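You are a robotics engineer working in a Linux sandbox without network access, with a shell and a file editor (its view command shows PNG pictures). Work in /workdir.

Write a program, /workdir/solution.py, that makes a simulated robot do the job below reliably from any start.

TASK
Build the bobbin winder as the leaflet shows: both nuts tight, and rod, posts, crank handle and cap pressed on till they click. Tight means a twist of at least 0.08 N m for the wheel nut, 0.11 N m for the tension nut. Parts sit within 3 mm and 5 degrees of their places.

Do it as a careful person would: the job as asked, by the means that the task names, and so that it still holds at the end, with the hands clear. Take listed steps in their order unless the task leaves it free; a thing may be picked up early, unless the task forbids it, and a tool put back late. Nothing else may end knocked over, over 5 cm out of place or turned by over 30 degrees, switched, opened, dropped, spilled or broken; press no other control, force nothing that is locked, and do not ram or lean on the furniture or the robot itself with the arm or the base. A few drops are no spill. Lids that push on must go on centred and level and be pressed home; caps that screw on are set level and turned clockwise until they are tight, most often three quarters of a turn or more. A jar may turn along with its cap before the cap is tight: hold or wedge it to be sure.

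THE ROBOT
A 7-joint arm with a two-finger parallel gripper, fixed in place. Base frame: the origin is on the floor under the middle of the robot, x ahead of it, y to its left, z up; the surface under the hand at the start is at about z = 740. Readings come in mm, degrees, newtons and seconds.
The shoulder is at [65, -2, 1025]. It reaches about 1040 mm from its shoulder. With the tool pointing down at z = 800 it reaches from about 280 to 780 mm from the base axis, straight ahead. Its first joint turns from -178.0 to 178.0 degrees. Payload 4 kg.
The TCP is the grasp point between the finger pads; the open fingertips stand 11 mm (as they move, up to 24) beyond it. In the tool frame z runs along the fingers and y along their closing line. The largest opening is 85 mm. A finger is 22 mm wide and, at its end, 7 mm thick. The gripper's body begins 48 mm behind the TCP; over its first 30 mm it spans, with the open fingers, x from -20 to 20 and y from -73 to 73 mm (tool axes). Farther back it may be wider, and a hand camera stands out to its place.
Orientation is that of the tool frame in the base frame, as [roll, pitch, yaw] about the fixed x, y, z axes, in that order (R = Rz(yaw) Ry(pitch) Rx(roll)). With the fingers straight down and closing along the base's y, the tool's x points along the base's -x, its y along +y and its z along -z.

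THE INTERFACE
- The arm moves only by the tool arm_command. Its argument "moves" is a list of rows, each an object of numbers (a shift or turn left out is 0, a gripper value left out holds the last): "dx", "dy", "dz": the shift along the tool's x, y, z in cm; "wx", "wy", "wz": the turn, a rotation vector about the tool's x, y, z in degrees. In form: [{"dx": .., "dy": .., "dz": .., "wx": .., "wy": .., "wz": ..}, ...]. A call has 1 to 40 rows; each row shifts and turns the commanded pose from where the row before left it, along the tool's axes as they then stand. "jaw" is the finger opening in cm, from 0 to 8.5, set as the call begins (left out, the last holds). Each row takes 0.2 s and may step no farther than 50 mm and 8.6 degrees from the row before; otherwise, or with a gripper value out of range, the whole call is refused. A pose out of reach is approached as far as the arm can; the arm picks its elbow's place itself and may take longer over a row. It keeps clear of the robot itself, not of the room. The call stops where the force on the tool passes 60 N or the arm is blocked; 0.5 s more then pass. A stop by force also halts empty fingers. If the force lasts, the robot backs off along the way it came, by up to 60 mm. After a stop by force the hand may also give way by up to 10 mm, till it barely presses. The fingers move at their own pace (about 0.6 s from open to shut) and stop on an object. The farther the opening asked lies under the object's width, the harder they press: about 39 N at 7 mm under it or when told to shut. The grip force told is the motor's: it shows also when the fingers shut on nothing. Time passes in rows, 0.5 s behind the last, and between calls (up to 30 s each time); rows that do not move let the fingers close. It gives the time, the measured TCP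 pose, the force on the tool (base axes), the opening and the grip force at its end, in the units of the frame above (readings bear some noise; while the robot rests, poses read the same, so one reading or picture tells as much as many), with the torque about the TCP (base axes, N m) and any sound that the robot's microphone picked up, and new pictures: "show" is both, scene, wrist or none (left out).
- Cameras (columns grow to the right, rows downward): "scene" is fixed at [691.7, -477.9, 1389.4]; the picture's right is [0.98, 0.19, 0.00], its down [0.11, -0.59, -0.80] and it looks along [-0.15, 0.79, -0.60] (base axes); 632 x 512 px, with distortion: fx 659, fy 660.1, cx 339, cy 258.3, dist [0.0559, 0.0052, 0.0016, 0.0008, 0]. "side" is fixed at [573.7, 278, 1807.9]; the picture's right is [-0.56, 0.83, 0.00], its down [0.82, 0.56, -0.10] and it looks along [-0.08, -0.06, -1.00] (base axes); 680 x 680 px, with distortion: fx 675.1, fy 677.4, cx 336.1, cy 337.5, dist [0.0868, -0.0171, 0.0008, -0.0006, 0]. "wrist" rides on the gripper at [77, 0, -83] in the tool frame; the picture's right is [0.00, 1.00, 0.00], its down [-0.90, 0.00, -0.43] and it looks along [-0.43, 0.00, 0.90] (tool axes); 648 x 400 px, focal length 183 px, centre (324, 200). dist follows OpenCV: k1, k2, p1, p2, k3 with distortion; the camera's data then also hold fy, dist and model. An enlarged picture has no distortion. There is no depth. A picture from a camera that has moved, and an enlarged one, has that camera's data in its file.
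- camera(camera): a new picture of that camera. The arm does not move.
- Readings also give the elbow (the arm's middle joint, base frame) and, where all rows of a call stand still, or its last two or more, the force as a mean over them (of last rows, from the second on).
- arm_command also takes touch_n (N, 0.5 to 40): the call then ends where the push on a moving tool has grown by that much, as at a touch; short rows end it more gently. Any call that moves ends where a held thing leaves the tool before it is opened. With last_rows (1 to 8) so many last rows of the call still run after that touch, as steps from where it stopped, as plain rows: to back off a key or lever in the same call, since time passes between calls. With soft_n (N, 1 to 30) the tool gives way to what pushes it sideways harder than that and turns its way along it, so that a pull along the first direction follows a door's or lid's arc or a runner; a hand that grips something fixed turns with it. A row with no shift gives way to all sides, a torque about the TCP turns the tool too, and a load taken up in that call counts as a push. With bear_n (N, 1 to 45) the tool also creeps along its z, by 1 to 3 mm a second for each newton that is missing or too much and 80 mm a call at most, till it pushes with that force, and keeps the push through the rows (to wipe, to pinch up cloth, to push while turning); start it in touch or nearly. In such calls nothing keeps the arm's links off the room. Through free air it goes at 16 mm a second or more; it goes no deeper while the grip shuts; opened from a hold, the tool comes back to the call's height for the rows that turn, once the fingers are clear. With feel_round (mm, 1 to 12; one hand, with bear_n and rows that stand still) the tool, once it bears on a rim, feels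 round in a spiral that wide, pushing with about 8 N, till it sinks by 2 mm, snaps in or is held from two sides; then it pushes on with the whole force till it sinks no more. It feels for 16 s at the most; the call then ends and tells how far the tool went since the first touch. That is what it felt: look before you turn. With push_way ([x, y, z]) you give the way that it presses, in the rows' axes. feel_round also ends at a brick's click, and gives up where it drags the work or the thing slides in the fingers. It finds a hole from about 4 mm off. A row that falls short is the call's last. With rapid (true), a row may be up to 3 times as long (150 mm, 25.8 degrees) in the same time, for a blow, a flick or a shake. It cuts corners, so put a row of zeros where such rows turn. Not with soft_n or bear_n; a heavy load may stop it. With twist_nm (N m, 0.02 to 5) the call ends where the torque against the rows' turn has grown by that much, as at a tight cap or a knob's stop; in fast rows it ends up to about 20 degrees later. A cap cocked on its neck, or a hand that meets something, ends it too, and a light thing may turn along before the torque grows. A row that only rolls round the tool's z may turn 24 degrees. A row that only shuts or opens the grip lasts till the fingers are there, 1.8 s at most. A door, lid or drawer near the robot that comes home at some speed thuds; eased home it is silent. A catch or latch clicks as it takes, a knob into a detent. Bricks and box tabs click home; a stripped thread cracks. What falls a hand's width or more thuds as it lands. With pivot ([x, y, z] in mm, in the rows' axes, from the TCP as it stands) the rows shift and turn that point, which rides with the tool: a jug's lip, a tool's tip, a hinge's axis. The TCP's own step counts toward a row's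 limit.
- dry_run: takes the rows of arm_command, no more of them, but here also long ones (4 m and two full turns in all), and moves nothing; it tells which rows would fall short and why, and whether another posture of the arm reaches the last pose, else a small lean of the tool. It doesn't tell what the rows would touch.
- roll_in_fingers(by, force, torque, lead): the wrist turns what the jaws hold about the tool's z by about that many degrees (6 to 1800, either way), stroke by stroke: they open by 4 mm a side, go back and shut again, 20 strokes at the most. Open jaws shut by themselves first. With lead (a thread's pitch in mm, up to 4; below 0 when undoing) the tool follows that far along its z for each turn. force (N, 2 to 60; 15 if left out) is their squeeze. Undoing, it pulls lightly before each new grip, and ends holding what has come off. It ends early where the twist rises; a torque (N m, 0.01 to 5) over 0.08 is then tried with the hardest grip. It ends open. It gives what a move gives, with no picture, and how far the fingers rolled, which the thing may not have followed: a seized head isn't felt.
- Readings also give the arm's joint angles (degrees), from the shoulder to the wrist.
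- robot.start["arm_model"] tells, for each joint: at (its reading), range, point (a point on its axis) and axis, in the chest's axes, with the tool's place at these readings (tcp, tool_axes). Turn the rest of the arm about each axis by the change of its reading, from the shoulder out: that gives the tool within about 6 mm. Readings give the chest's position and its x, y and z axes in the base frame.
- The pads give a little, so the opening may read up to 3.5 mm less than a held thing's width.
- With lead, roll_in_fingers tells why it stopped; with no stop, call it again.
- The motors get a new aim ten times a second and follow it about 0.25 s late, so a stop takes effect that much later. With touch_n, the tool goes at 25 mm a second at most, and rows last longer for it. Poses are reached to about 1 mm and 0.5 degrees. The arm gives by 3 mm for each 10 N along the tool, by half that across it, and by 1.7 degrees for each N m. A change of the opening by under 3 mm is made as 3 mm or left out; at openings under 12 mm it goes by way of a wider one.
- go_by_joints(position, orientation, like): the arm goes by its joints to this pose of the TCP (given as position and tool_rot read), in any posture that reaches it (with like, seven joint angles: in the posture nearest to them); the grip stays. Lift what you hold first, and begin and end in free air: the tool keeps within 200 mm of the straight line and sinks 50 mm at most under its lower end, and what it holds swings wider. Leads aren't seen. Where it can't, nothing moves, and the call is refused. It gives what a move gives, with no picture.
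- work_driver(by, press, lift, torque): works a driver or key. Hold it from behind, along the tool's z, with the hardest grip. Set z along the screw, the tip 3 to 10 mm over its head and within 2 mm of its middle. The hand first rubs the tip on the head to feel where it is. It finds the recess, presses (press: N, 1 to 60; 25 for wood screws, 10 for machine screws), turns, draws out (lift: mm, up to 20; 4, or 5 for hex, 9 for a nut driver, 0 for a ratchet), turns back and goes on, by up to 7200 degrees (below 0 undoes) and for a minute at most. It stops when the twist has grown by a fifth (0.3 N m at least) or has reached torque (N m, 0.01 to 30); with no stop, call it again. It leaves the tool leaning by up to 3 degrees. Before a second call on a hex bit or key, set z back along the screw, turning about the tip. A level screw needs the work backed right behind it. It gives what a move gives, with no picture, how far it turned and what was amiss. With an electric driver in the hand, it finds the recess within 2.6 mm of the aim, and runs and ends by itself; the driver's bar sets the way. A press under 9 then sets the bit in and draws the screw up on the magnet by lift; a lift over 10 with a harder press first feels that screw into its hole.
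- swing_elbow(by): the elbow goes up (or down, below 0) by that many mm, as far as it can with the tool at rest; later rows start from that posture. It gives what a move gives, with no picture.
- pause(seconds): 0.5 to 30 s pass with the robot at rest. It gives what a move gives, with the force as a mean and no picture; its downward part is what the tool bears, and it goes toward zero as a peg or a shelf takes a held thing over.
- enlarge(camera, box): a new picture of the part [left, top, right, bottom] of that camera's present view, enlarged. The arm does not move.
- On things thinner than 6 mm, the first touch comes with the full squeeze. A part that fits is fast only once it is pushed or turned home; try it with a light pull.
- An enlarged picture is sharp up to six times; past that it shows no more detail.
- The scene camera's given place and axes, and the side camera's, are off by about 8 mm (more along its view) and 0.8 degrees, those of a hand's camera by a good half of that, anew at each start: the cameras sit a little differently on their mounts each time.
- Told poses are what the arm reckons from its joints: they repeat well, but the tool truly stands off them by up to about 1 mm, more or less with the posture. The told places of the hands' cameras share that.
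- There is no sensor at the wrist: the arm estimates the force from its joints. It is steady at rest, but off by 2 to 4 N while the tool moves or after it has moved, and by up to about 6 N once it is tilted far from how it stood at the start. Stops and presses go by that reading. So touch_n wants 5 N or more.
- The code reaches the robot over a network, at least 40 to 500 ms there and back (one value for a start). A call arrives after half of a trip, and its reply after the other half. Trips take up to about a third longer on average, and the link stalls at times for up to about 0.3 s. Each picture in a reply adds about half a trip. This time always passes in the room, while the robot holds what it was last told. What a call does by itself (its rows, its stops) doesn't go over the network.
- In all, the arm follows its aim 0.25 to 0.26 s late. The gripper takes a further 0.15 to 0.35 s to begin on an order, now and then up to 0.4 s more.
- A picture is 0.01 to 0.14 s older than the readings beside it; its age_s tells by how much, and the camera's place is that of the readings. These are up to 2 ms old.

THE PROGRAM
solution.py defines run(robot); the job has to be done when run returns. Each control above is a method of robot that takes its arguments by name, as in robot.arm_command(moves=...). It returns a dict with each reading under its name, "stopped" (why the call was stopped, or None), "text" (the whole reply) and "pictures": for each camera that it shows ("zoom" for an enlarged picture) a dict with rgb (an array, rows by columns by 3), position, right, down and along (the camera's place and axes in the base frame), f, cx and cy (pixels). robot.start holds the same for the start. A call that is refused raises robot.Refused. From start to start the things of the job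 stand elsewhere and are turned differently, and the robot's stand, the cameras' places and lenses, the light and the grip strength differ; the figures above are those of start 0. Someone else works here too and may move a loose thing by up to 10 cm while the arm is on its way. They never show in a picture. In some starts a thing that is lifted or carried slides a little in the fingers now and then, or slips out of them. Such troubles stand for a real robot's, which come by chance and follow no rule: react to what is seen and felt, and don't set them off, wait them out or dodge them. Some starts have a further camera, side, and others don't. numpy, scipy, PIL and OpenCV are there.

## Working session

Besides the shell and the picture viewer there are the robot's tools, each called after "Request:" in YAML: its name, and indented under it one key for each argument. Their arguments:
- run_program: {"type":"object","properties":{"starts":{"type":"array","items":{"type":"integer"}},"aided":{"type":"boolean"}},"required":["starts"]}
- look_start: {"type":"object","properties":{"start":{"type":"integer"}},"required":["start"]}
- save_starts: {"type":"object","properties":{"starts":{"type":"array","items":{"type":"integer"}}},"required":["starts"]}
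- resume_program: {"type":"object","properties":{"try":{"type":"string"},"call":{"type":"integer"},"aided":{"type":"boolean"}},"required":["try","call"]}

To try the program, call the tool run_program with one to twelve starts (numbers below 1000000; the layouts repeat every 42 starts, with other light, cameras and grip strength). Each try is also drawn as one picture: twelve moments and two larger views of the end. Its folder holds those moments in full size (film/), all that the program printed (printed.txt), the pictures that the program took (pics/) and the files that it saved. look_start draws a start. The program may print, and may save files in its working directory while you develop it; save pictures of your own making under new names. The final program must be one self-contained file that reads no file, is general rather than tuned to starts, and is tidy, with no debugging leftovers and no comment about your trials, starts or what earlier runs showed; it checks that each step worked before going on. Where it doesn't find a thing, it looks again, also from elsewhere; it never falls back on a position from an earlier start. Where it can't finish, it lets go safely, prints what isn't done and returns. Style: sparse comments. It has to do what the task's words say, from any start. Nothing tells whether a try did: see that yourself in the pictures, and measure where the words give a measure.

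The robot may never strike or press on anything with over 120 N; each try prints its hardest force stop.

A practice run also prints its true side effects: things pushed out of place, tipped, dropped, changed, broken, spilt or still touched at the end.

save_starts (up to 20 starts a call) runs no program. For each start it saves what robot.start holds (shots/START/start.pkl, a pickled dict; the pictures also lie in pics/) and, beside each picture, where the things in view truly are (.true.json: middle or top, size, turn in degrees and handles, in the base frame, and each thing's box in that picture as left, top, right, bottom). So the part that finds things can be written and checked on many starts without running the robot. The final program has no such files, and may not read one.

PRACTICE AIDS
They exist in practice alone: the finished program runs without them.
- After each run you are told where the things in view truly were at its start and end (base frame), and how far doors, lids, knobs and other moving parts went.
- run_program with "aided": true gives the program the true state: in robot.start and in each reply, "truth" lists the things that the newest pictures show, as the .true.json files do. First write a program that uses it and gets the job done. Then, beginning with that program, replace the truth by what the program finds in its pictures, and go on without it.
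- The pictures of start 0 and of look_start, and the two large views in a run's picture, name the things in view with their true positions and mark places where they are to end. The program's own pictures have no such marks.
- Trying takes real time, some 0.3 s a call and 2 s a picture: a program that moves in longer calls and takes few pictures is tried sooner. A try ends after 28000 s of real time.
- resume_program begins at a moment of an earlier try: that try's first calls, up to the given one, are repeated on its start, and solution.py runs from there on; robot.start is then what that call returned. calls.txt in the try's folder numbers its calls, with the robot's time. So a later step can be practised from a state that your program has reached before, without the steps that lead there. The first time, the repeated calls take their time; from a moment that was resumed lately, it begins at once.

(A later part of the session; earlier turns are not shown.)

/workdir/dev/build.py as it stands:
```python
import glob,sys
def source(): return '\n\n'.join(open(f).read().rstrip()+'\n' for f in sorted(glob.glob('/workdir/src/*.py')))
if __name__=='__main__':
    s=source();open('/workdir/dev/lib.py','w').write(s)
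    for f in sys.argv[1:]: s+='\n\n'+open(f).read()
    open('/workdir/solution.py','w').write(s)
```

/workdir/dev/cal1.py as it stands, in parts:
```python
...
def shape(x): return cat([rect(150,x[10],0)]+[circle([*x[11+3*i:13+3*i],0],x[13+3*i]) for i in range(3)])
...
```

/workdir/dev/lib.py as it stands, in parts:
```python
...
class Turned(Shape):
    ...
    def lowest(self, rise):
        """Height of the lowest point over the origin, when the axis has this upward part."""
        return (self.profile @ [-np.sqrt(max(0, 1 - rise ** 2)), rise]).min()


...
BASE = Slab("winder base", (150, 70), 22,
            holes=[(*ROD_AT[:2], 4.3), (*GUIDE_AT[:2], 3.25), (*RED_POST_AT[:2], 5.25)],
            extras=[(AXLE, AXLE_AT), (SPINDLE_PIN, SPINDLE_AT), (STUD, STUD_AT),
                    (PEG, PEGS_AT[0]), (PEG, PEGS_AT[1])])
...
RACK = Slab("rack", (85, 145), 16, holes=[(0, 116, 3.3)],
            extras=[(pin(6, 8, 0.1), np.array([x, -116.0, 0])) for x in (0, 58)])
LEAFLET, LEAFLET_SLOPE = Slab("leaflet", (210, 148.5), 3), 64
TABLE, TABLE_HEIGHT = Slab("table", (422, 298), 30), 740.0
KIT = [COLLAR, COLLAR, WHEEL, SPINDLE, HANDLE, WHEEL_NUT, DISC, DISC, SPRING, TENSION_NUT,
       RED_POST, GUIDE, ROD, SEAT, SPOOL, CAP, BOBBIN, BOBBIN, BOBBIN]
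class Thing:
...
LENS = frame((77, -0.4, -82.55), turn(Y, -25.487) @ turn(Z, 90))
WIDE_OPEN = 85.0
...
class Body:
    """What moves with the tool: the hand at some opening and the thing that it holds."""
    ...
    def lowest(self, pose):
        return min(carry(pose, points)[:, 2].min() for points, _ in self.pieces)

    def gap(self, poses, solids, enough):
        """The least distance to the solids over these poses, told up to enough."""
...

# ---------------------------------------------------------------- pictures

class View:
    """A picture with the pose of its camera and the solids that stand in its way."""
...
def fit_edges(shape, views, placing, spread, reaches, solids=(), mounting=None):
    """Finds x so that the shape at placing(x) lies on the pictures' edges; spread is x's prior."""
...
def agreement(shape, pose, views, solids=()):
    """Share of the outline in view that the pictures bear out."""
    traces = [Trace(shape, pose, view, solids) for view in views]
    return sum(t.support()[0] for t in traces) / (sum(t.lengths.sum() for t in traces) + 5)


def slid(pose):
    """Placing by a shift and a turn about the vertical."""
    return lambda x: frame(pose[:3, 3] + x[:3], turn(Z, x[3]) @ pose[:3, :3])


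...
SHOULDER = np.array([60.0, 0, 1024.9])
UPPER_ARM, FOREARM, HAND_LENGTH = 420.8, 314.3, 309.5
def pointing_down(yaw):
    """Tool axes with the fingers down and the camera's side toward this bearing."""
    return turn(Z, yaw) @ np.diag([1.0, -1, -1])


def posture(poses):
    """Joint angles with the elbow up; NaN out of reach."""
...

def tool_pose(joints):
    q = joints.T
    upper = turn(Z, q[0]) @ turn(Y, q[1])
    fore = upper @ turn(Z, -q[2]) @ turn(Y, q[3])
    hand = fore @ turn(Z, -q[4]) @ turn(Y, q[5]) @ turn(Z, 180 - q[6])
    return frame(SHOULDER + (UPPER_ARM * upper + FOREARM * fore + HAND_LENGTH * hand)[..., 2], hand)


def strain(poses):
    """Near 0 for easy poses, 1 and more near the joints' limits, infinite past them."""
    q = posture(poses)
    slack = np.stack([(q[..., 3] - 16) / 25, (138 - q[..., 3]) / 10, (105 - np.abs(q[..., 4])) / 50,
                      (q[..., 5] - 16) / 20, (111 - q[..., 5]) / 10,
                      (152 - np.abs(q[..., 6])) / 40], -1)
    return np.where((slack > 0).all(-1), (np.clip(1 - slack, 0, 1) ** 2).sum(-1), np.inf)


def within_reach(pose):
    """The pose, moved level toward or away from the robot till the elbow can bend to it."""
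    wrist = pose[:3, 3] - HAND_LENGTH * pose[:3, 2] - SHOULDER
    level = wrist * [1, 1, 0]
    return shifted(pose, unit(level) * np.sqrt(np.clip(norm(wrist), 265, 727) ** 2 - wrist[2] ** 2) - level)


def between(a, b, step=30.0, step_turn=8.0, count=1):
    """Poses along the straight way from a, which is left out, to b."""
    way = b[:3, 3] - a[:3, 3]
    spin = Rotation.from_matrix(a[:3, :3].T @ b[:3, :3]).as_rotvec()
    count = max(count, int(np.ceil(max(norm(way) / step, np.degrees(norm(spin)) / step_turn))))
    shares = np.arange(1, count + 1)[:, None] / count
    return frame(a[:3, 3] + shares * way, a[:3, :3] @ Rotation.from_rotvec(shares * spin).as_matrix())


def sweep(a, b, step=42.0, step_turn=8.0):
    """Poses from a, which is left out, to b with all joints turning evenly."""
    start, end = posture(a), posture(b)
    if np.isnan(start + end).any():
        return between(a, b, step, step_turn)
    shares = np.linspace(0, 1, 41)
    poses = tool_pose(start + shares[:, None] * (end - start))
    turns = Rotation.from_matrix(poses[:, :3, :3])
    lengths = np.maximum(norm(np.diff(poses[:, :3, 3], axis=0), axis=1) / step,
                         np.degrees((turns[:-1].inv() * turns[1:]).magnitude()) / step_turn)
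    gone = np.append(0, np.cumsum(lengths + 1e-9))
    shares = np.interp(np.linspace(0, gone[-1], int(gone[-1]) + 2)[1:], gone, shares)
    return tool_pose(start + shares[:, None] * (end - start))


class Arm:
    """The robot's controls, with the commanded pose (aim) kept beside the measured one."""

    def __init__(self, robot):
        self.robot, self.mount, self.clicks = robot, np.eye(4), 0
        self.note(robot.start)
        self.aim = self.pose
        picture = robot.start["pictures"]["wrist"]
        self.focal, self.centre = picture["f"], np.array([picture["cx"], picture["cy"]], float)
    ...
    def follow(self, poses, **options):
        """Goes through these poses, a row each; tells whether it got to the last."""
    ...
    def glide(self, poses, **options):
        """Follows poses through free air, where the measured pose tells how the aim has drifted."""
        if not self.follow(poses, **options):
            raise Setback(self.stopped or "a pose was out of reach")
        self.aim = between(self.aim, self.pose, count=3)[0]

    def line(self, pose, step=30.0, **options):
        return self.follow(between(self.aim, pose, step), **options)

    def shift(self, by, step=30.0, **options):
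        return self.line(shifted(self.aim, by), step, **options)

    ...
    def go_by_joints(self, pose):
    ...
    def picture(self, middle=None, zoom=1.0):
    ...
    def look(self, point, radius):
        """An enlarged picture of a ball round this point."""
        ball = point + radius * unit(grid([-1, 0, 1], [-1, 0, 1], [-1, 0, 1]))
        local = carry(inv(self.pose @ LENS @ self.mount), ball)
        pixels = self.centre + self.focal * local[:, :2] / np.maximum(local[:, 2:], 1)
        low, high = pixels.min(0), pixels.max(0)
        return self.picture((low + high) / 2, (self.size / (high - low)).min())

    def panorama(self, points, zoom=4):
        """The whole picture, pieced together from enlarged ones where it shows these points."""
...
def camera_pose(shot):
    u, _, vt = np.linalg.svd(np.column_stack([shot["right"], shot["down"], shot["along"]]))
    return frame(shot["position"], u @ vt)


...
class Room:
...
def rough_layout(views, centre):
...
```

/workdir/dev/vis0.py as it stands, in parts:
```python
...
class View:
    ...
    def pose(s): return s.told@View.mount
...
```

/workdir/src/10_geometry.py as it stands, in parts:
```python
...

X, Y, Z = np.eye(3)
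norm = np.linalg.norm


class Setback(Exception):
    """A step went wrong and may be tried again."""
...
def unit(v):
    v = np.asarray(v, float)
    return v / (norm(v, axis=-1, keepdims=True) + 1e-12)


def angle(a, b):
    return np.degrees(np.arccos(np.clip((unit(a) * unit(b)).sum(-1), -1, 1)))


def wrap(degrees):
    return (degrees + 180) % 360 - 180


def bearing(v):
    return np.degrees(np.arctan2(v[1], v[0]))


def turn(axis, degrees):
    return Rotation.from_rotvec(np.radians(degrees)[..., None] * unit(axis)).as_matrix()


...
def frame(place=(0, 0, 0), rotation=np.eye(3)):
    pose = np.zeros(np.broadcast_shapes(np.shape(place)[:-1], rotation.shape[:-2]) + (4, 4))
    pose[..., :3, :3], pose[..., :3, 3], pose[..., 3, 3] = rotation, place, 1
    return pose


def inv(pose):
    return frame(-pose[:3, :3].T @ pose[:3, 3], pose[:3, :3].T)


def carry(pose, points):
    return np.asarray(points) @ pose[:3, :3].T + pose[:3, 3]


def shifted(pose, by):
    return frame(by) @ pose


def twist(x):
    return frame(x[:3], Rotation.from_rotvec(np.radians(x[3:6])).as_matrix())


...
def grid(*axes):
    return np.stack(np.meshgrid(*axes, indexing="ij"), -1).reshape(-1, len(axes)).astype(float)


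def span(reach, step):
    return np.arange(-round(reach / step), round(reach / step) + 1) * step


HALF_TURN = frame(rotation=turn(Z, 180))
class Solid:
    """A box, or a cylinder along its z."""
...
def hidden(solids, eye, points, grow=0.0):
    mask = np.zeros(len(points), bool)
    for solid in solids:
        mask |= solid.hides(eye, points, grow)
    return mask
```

View /workdir/dev/m.png

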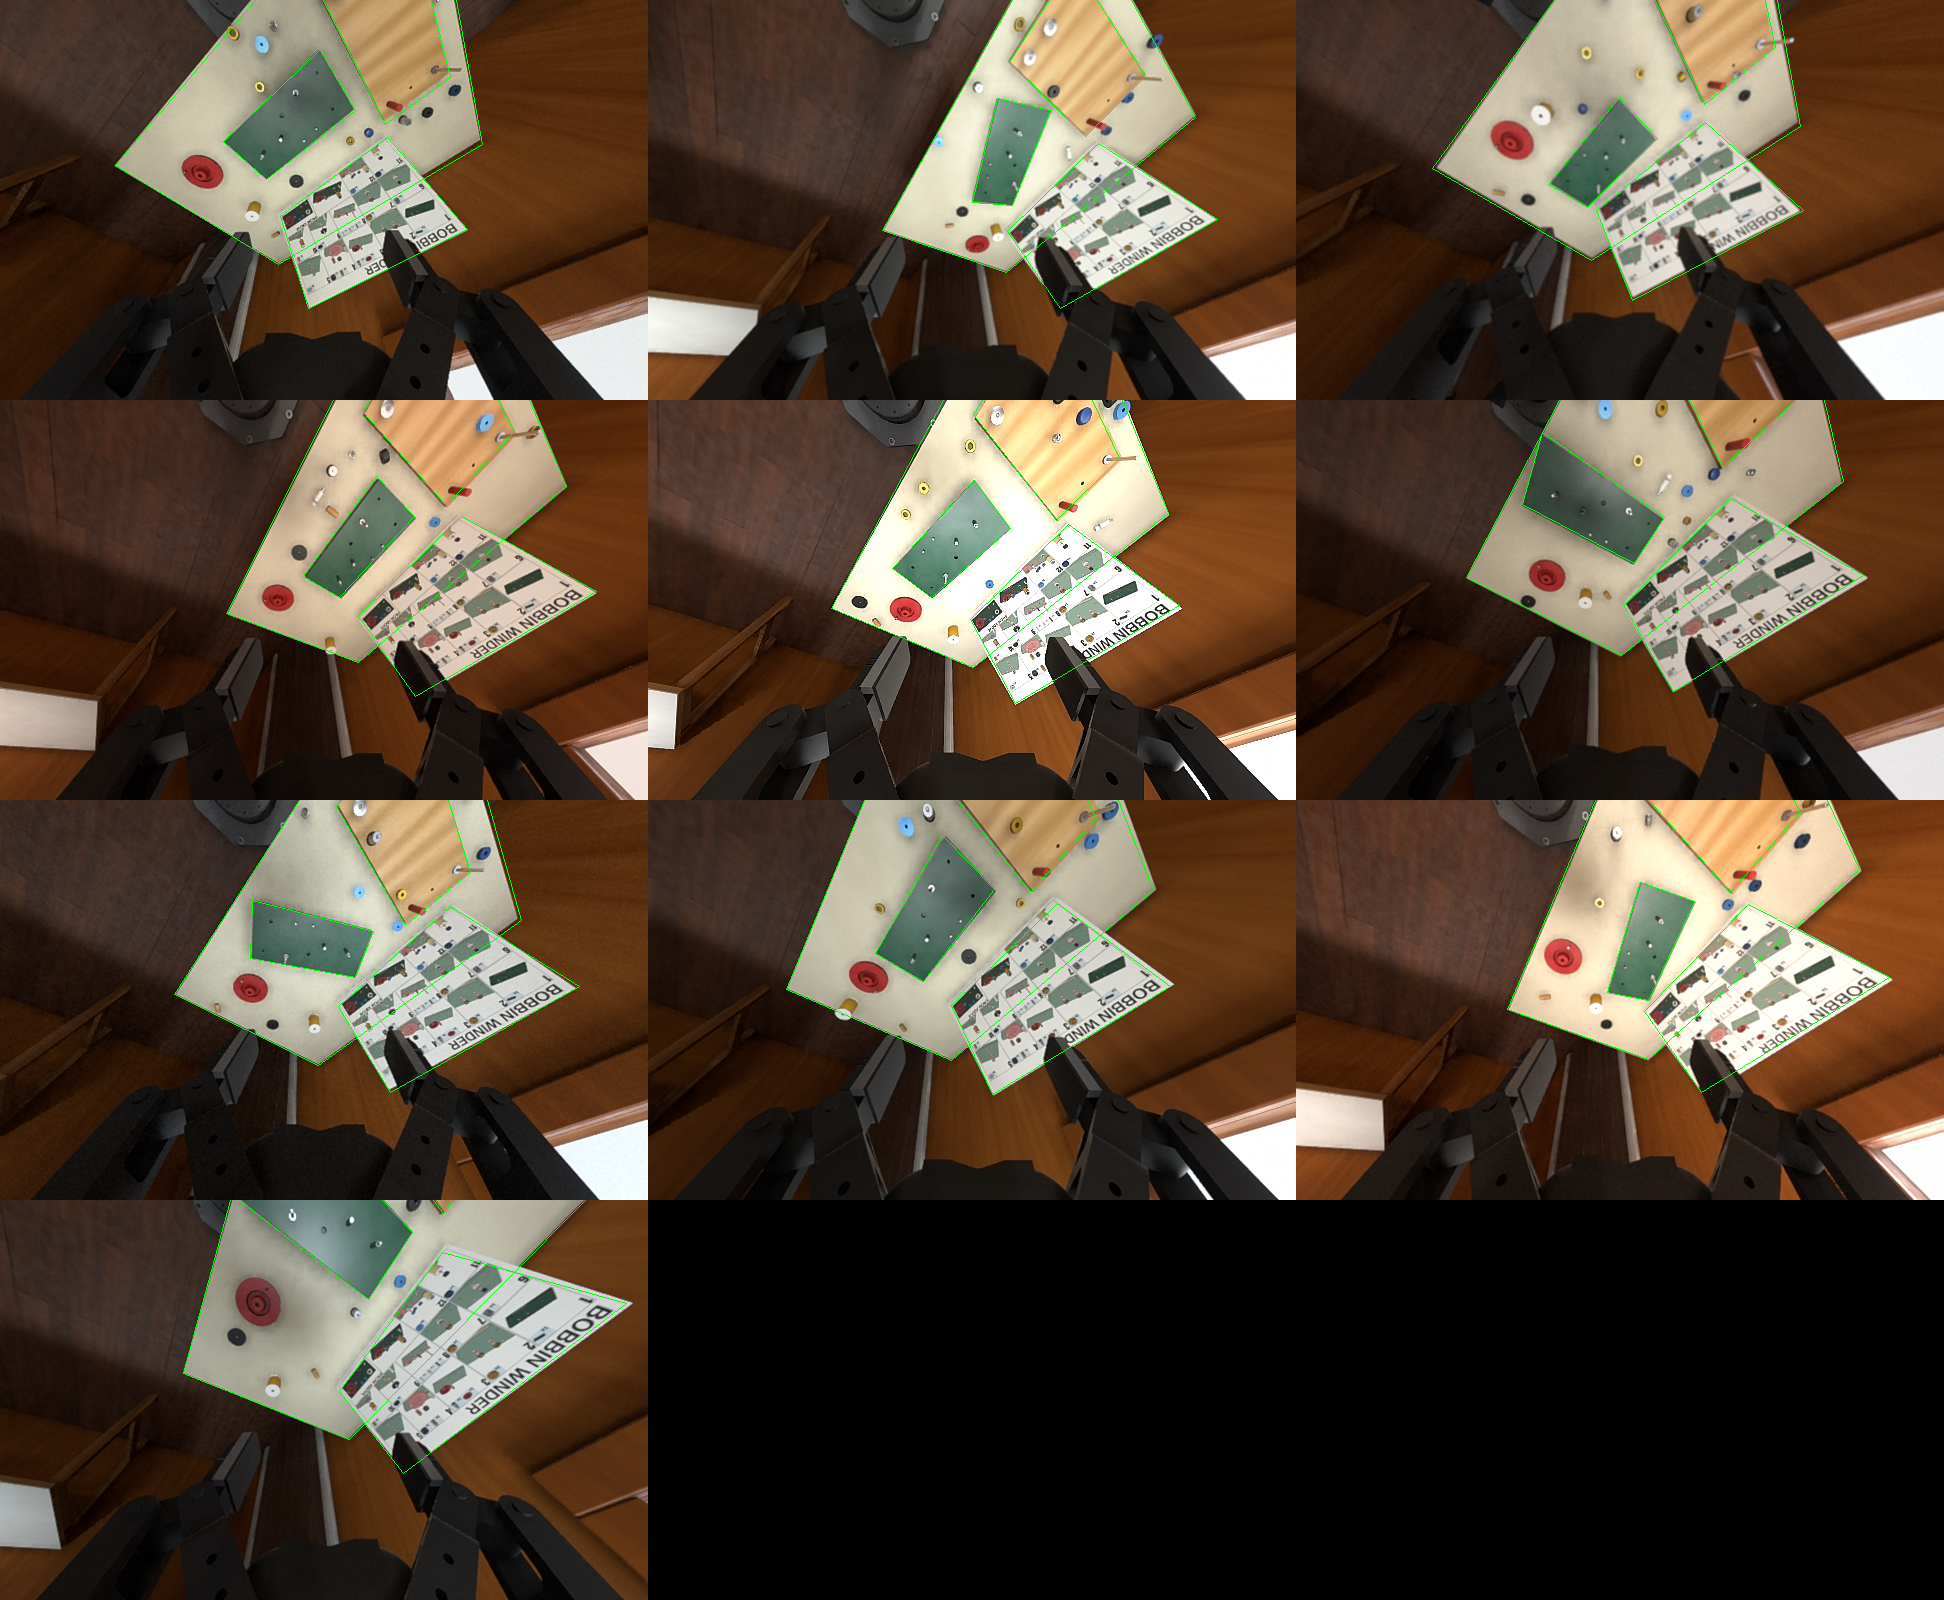

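```bash
cd /workdir && python3 - <<'EOF'
p='src/50_arm.py';s=open(p).read()
a=s.index('def within_reach');b=s.index('def between')
s=s[:a]+'''def within_reach(poses):
    """Poses moved level, toward or away from the robot, till the elbow can bend to them."""
    wrist = poses[..., :3, 3] - HAND_LENGTH * poses[..., :3, 2] - SHOULDER
    level, length = wrist * LEVEL, np.clip(norm(wrist, axis=-1, keepdims=True), 275, 729)
    return shifted(poses, unit(level) * np.sqrt(length ** 2 - wrist[..., 2:] ** 2) - level)


def outward(point):
    return unit((point - SHOULDER) * LEVEL)


def leaning(point, roll, lean):
    """Tool axes at a point: rolled from the easiest turn, with the fingers leaning outward."""
    return turn(np.cross(outward(point), Z), lean) @ pointing_down(bearing(outward(point)) + roll)


'''+s[b:]
a=s.index('def sweep');b=s.index('class Arm')
s=s[:a]+'''def sweep(a, b, bow=0.0, step=42.0, step_turn=7.5):
    """Poses from a, which is left out, round the robot to b, drawn in midway by the bow."""
    start, end = posture(a), posture(b)
    if np.isnan(start + end).any():
        return between(a, b, step, step_turn)
    near, far = a[:3, 3] - SHOULDER, b[:3, 3] - SHOULDER
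    slew = wrap(bearing(far) - bearing(near))
    way = turn(Z, -slew) @ far - near

    def along(shares):
        s = shares[:, None]
        places = near + s * way - bow * np.sin(np.pi * s) * outward(a[:3, 3])
        places = SHOULDER + (turn(Z, slew * shares) @ places[..., None])[..., 0]
        return within_reach(frame(places, tool_axes(start + s * (end - start))))

    shares = np.linspace(0, 1, 61)
    poses = along(shares)
    turns = Rotation.from_matrix(poses[:, :3, :3])
    lengths = np.maximum(norm(np.diff(poses[:, :3, 3], axis=0), axis=1) / step,
                         np.degrees((turns[:-1].inv() * turns[1:]).magnitude()) / step_turn)
    gone = np.append(0, np.cumsum(lengths + 1e-9))
    return along(np.interp(np.linspace(0, gone[-1], int(gone[-1]) + 2)[1:], gone, shares))


'''+s[b:]
a=s.index('def tool_pose');b=s.index('def strain')
s=s[:a]+'''def tool_axes(joints):
    q = joints.T
    return turn(Z, q[0]) @ turn(Y, q[1] + q[3]) @ turn(Z, -q[4]) @ turn(Y, q[5]) @ turn(Z, 180 - q[6])


'''+s[b:]
open(p,'w').write(s)
p='src/10_geometry.py';s=open(p).read()
s=s.replace("X, Y, Z = np.eye(3)\n","X, Y, Z = np.eye(3)\nLEVEL = X + Y\n")
open(p,'w').write(s)
EOF
cat > src/70_pilot.py <<'EOF'
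# ---------------------------------------------------------------- moving about

class Pilot:
    """Takes the hand, and what it holds, round everything in the room."""

    def __init__(self, robot):
        self.arm, self.room = Arm(robot), Room()
        self.held = None  # a Thing whose pose is in the tool frame

    def raised(self, pose, body, height):
        rise = self.room.table.place[2] + height - body.lowest(pose)
        return within_reach(shifted(pose, Z * max(0, rise)))

    def travel(self, target, opening=None):
        arm, solids = self.arm, self.room.solids()
        if not self.held and self.twisted():
            self.untwist()
        now = Body(arm.opening, self.held)
        then = now if opening is None else Body(opening)
        heights = [75, 100, 125, 170, 230, 300][0 if self.held else 2:]
        if norm((target - arm.aim)[:2, 3]) < 130:
            heights = [0, 30, 60] + heights
        for height, bow in sorted(itertools.product(heights, (0, 70, 150)), key=lambda o: o[0] + o[1] / 3):
            a, b = self.raised(arm.aim, now, height), self.raised(target, then, height)
            way = sweep(a, b, bow, 12, 3)
            if all(body.gap(way, solids, 9) >= 9 for body in {now, then}):
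                break
        jaw = {} if opening is None else {"jaw": opening / 10}
        if norm(a - arm.aim) > 1:
            arm.glide(between(arm.aim, a))
        arm.glide(sweep(arm.aim, b, bow), **jaw)
        if norm(b - target) > 0.2:
            arm.glide(between(arm.aim, target))

    def twisted(self):
        joints = self.arm.joints
        off = joints - posture(self.arm.aim)
        return abs(joints[2]) > 45 or abs(joints[4]) > 140 or not abs(off[4] + off[6]) < 90

    def untwist(self):
        """Goes up and back to an easy posture."""
        arm = self.arm
        body = Body(arm.opening, self.held)
        for height in (125, 330):
            arm.line(self.raised(arm.aim, body, height))
        place = SHOULDER * LEVEL + 380 * outward(arm.aim[:3, 3]) + Z * arm.aim[2, 3]
        if not arm.go_by_joints(frame(place, leaning(place, 0, 0))):
            raise Setback("the arm could not get back to an easy posture")

    def viewpoint(self, point, size, earlier=(), side=None, but=()):
        """A free pose that shows the point from close by, and from elsewhere than earlier views."""
        roll, lean, distance, ahead = grid(span(150, 15), [-25, -12, 0, 12, 22, 32, 42],
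                                           [38, 70, 105, 150, 210], [0, 45]).T
        turns = leaning(point, roll, lean)
        poses = frame(point + turns[..., 0] * ahead[:, None] - turns[..., 2] * (size + distance)[:, None],
                      turns)
        eyes = (poses @ LENS)[:, :3, 3]
        rolled = np.abs((posture(poses) - np.nan_to_num(posture(self.arm.aim)))[:, [4, 6]].sum(1))
        cost = strain(poses) + np.abs(lean) / 30 + distance / 110 + ahead / 200 + rolled / 400
        for view in earlier:
            cost += np.maximum(0, 36 - angle(eyes - point, view.eye - point)) / 15
        if side is not None:
            cost += angle(eyes - point, side) / 20
        solids, screens, body = self.room.solids(), self.room.solids(*but), Body(WIDE_OPEN)
        marks = point + 0.5 * size * np.array([Z, X, -X, Y, -Y])
        for k in np.argsort(cost)[:np.isfinite(cost).sum()]:
            if body.gap(poses[k], solids, 14) >= 14 and not hidden(screens, eyes[k], marks).any():
                return poses[k]
        raise Setback("no free place to look from")
EOF
cat > src/75_survey.py <<'EOF'
# ---------------------------------------------------------------- looking about

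class Scout(Pilot):
    """Finds things with the hand's camera."""

    def find_layout(self):
        arm = self.arm
        eye = camera_pose(arm.robot.start["pictures"]["scene"])
        centre = eye[:3, 3] + eye[:3, 2] * (TABLE_HEIGHT - eye[2, 3]) / eye[2, 2]
        high = TABLE_HEIGHT + 410
        arm.shift(Z * (high - arm.aim[2, 3]), jaw=WIDE_OPEN / 10)
        views = []
        for aside in (0, -25, 25):
            place = SHOULDER * LEVEL + 340 * turn(Z, aside) @ outward(centre) + Z * high
            arm.go_by_joints(frame(place, leaning(place, 0, 25)))
            views.append(arm.picture())
            for roll in (-110, 110):
                arm.follow(sweep(arm.aim, frame(place, leaning(place, roll, 5))))
                views.append(arm.picture())
            self.room = rough_layout(views, centre)
            if self.fit_mount(views, [5, 4, 3, 2, 2], 0.01) > 0.2:
                return
        raise Setback("the base is not to be seen")

    def fit_mount(self, views, reaches, leeway):
        """Fits the base and the camera's seat on the hand together."""
        base = self.room.base
        x = fit_edges(BASE, views, slid(base.pose), [5, 5, leeway, 2, 3, 3, 5, 0.5, 0.5, 0.5], reaches,
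                      mounting=lambda x: twist(x[4:]))
        self.arm.mount = self.arm.mount @ twist(x[4:])
        base.pose = max((slid(base.pose)(x), slid(base.pose)(x) @ HALF_TURN),
                        key=lambda pose: agreement(BASE, pose, views))
        return agreement(BASE, base.pose, views)

    def calibrate(self):
        arm, room, wide, close = self.arm, self.room, [], []
        for roll, height, lean in ((125, 130, 0), (60, 210, 0), (0, 120, 20), (0, 120, -12),
                                   (-60, 120, 0), (-125, 190, 0)):
            place = room.base.place + Z * height
            poses = within_reach(shifted(frame(place, leaning(place, roll, lean)),
                                         np.arange(0, 200, 20)[:, None] * (Z / 2 - outward(place))))
            self.travel(max(poses, key=lambda pose: Body(WIDE_OPEN).gap(pose, room.solids(), 35)), WIDE_OPEN)
            wide.append(arm.picture())
            close += [arm.look(carry(room.base.pose, X * x), 80) for x in (-80, 80)]
        mount = arm.mount
        self.fit_mount(wide, [8, 6, 4, 3, 2], 1)
        for view in close:
            view.pose = view.pose @ inv(mount) @ arm.mount
        self.fit_mount(close, [4, 3], 1)
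        if self.fit_mount(close, [3, 2, 2], 1) < 0.25:
            raise Setback("the base does not look as the leaflet shows it")
        for slab, under in ((room.table, BASE.thickness), (room.rack, BASE.thickness - RACK.thickness)):
            slab.pose = shifted(slab.pose, Z * (room.base.place[2] - under - slab.place[2]))

    def panoramas(self, aside=0.0):
        """Sharp pictures of the whole table from high over it."""
        table, views = self.room.table, []
        marks = carry(table.pose, grid(span(TABLE.half[0], 20), span(TABLE.half[1], 20), [10]))
        for x, y, roll in ((-330, 0, -80), (-260, -200, -100), (-20, -220, -20), (40, -20, 20),
                           (230, -200, 100), (300, -20, 80)):
            eye = carry(table.pose, (x + aside, y + aside, 0))
            turned = leaning(eye, roll, np.interp(norm((eye - SHOULDER)[:2]), [300, 750], [0, 25]))
            self.travel(within_reach(frame(eye - LEVEL * (turned @ LENS[:3, 3]) + Z * 310, turned)), WIDE_OPEN)
            views.append(self.arm.panorama(marks[norm(marks - eye, axis=1) < 480]))
        return views
EOF
cat > dev/wrap.py <<'EOF'
import pickle,time,sys,os
np.set_printoptions(precision=2,suppress=True,linewidth=200)
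def pack(v): return dict(png=cv2.imencode('.png',v.rgb)[1],pose=v.pose,focal=v.focal,centre=v.centre,blinds=[(b.pose,b.half) for b in v.blinds])
def unpack(d): return View(cv2.imdecode(d['png'],1),d['pose'],d['focal'],d['centre'],[Solid(*b) for b in d['blinds']])
SHAPES={s.name:s for s in KIT+[BASE,RACK,TABLE,LEAFLET]}
def pack_room(r): return [[(t.shape.name,t.pose) for t in g] for g in ([r.table,r.base,r.rack,r.leaflet],r.loose,r.built)]
def unpack_room(d):
    r=Room();(r.table,r.base,r.rack,r.leaflet),r.loose,r.built=[[Thing(SHAPES[n],p) for n,p in g] for g in d];return r
EOF
cat > dev/x1.py <<'EOF'
_fm=Scout.fit_mount;CAL=[]
def fm(s,v,*a):
    r=_fm(s,v,*a);CAL.append(v);s.q=r;return r
Scout.fit_mount=fm
def run(robot):
    s=Scout(robot);s.find_layout();q=s.q;s.calibrate();a=s.arm
    F=[a.look(carry(a.pose,(0,y,0)),20) for y in (-45,45)]
    V=s.panoramas()
    print('%.2f %.2f'%(q,s.q),a.mount[:3,3],s.room.base.place,'%.1f'%bearing(s.room.base.pose[:3,0]),'cpu %.0f'%time.process_time())
    pickle.dump(dict(room=pack_room(s.room),mount=a.mount,pan=[pack(v) for v in V],cal=[pack(v) for v in CAL[-1]],wide=[pack(v) for v in CAL[-3]],over=[pack(v) for v in CAL[0]],fing=[pack(v) for v in F]),open('survey.pkl','wb'))
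EOF
sed -i "s#open('/workdir/dev/lib.py','w').write(s)#open('/workdir/dev/lib.py','w').write(s+open('/workdir/dev/wrap.py').read())#" dev/build.py; python3 dev/build.py dev/wrap.py dev/x1.py
```

```text
(no output)
```

Request:
run_program:
  starts: [0,18]
  aided: true

```text
start 0: the program ran to its end; ended at 68 s after 95 calls; force stops 0; side effects: none; picture: runs/021_start0/film.png
truly, at the start (base frame, mm): winder base middle [506.0, 265.0, 775.0], turned -44.0 degrees; brass collar middle [433.0, 618.0, 745.0], turned -44.0 degrees; brass collar middle [261.0, 555.0, 745.0], turned -46.0 degrees; drive wheel middle [676.0, 40.0, 753.0], turned 147.0 degrees; tyred spindle middle [672.0, 332.0, 764.0], turned -86.0 degrees; tension disc middle [250.0, 371.0, 766.0], turned -45.0 degrees; tension disc middle [291.0, 330.0, 766.0], turned -45.0 degrees; tension spring middle [480.0, 605.0, 748.0], turned 87.0 degrees; spool seat middle [815.0, 108.0, 744.0], turned 121.0 degrees; large spool middle [465.0, 104.0, 769.0], turned 38.0 degrees; metal bobbin middle [552.0, 455.0, 745.0], turned -151.0 degrees; metal bobbin middle [401.0, 223.0, 745.0], turned 117.0 degrees; metal bobbin middle [501.0, 513.0, 745.0], turned -55.0 degrees; wheel nut middle [221.0, 514.0, 746.0], turned 57.0 degrees; crank handle middle [843.0, 28.0, 748.0], turned 40.0 degrees; tension nut middle [167.0, 379.0, 746.0], turned -67.0 degrees
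truly, at the end (base frame, mm): winder base middle [506.0, 265.0, 775.0], turned -44.0 degrees; brass collar middle [433.0, 618.0, 745.0], turned -44.0 degrees; brass collar middle [261.0, 555.0, 745.0], turned -46.0 degrees; drive wheel middle [676.0, 40.0, 753.0], turned 147.0 degrees; tyred spindle middle [672.0, 332.0, 764.0], turned -86.0 degrees; tension disc middle [250.0, 371.0, 766.0], turned -45.0 degrees; tension disc middle [291.0, 330.0, 766.0], turned -45.0 degrees; tension spring middle [480.0, 605.0, 748.0], turned 87.0 degrees; spool seat middle [815.0, 108.0, 744.0], turned 121.0 degrees; large spool middle [465.0, 104.0, 769.0], turned 38.0 degrees; metal bobbin middle [552.0, 455.0, 745.0], turned -151.0 degrees; metal bobbin middle [401.0, 223.0, 745.0], turned 117.0 degrees; metal bobbin middle [501.0, 513.0, 745.0], turned -55.0 degrees; wheel nut middle [221.0, 514.0, 746.0], turned 57.0 degrees; crank handle middle [843.0, 28.0, 748.0], turned 40.0 degrees; tension nut middle [167.0, 379.0, 746.0], turned -67.0 degrees
0.36 0.58 [ 1.02  2.21 11.46] [505.12 265.55 761.88] -44.5 cpu 7

start 18: the program ran to its end; ended at 80 s after 100 calls; force stops 0; side effects: none; picture: runs/021_start18/film.png
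truly, at the start (base frame, mm): winder base middle [368.0, -33.0, 775.0], turned 2.0 degrees; brass collar middle [423.0, 79.0, 745.0], turned -102.0 degrees; brass collar middle [438.0, 128.0, 761.0], turned 177.0 degrees; drive wheel middle [310.0, -247.0, 753.0], turned 84.0 degrees; tyred spindle middle [514.0, -139.0, 764.0], turned -125.0 degrees; tension disc middle [289.0, 185.0, 766.0], turned -90.0 degrees; tension disc middle [289.0, 127.0, 766.0], turned -90.0 degrees; tension spring middle [473.0, 296.0, 748.0], turned 53.0 degrees; spool seat middle [294.0, -348.0, 744.0], turned 91.0 degrees; large spool middle [430.0, -418.0, 769.0], turned -164.0 degrees; metal bobbin middle [235.0, 86.0, 745.0], turned 33.0 degrees; metal bobbin middle [221.0, 175.0, 745.0], turned -20.0 degrees; metal bobbin middle [564.0, -28.0, 745.0], turned -33.0 degrees; wheel nut middle [487.0, 77.0, 746.0], turned 0.0 degrees; crank handle middle [520.0, -333.0, 748.0], turned -32.0 degrees; tension nut middle [305.0, 290.0, 746.0], turned -37.0 degrees
truly, at the end (base frame, mm): winder base middle [368.0, -33.0, 775.0], turned 2.0 degrees; brass collar middle [423.0, 79.0, 745.0], turned -102.0 degrees; brass collar middle [438.0, 128.0, 761.0], turned 177.0 degrees; drive wheel middle [310.0, -247.0, 753.0], turned 84.0 degrees; tyred spindle middle [514.0, -139.0, 764.0], turned -125.0 degrees; tension disc middle [289.0, 185.0, 766.0], turned -90.0 degrees; tension disc middle [289.0, 127.0, 766.0], turned -90.0 degrees; tension spring middle [473.0, 296.0, 748.0], turned 53.0 degrees; spool seat middle [294.0, -348.0, 744.0], turned 91.0 degrees; large spool middle [430.0, -418.0, 769.0], turned -164.0 degrees; metal bobbin middle [235.0, 86.0, 745.0], turned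 33.0 degrees; metal bobbin middle [221.0, 175.0, 745.0], turned -20.0 degrees; metal bobbin middle [564.0, -28.0, 745.0], turned -33.0 degrees; wheel nut middle [487.0, 77.0, 746.0], turned 0.0 degrees; crank handle middle [520.0, -333.0, 748.0], turned -32.0 degrees; tension nut middle [305.0, 290.0, 746.0], turned -37.0 degrees
0.36 0.59 [-1.09  2.1   0.88] [367.89 -32.33 762.17] 1.8 cpu 8
```

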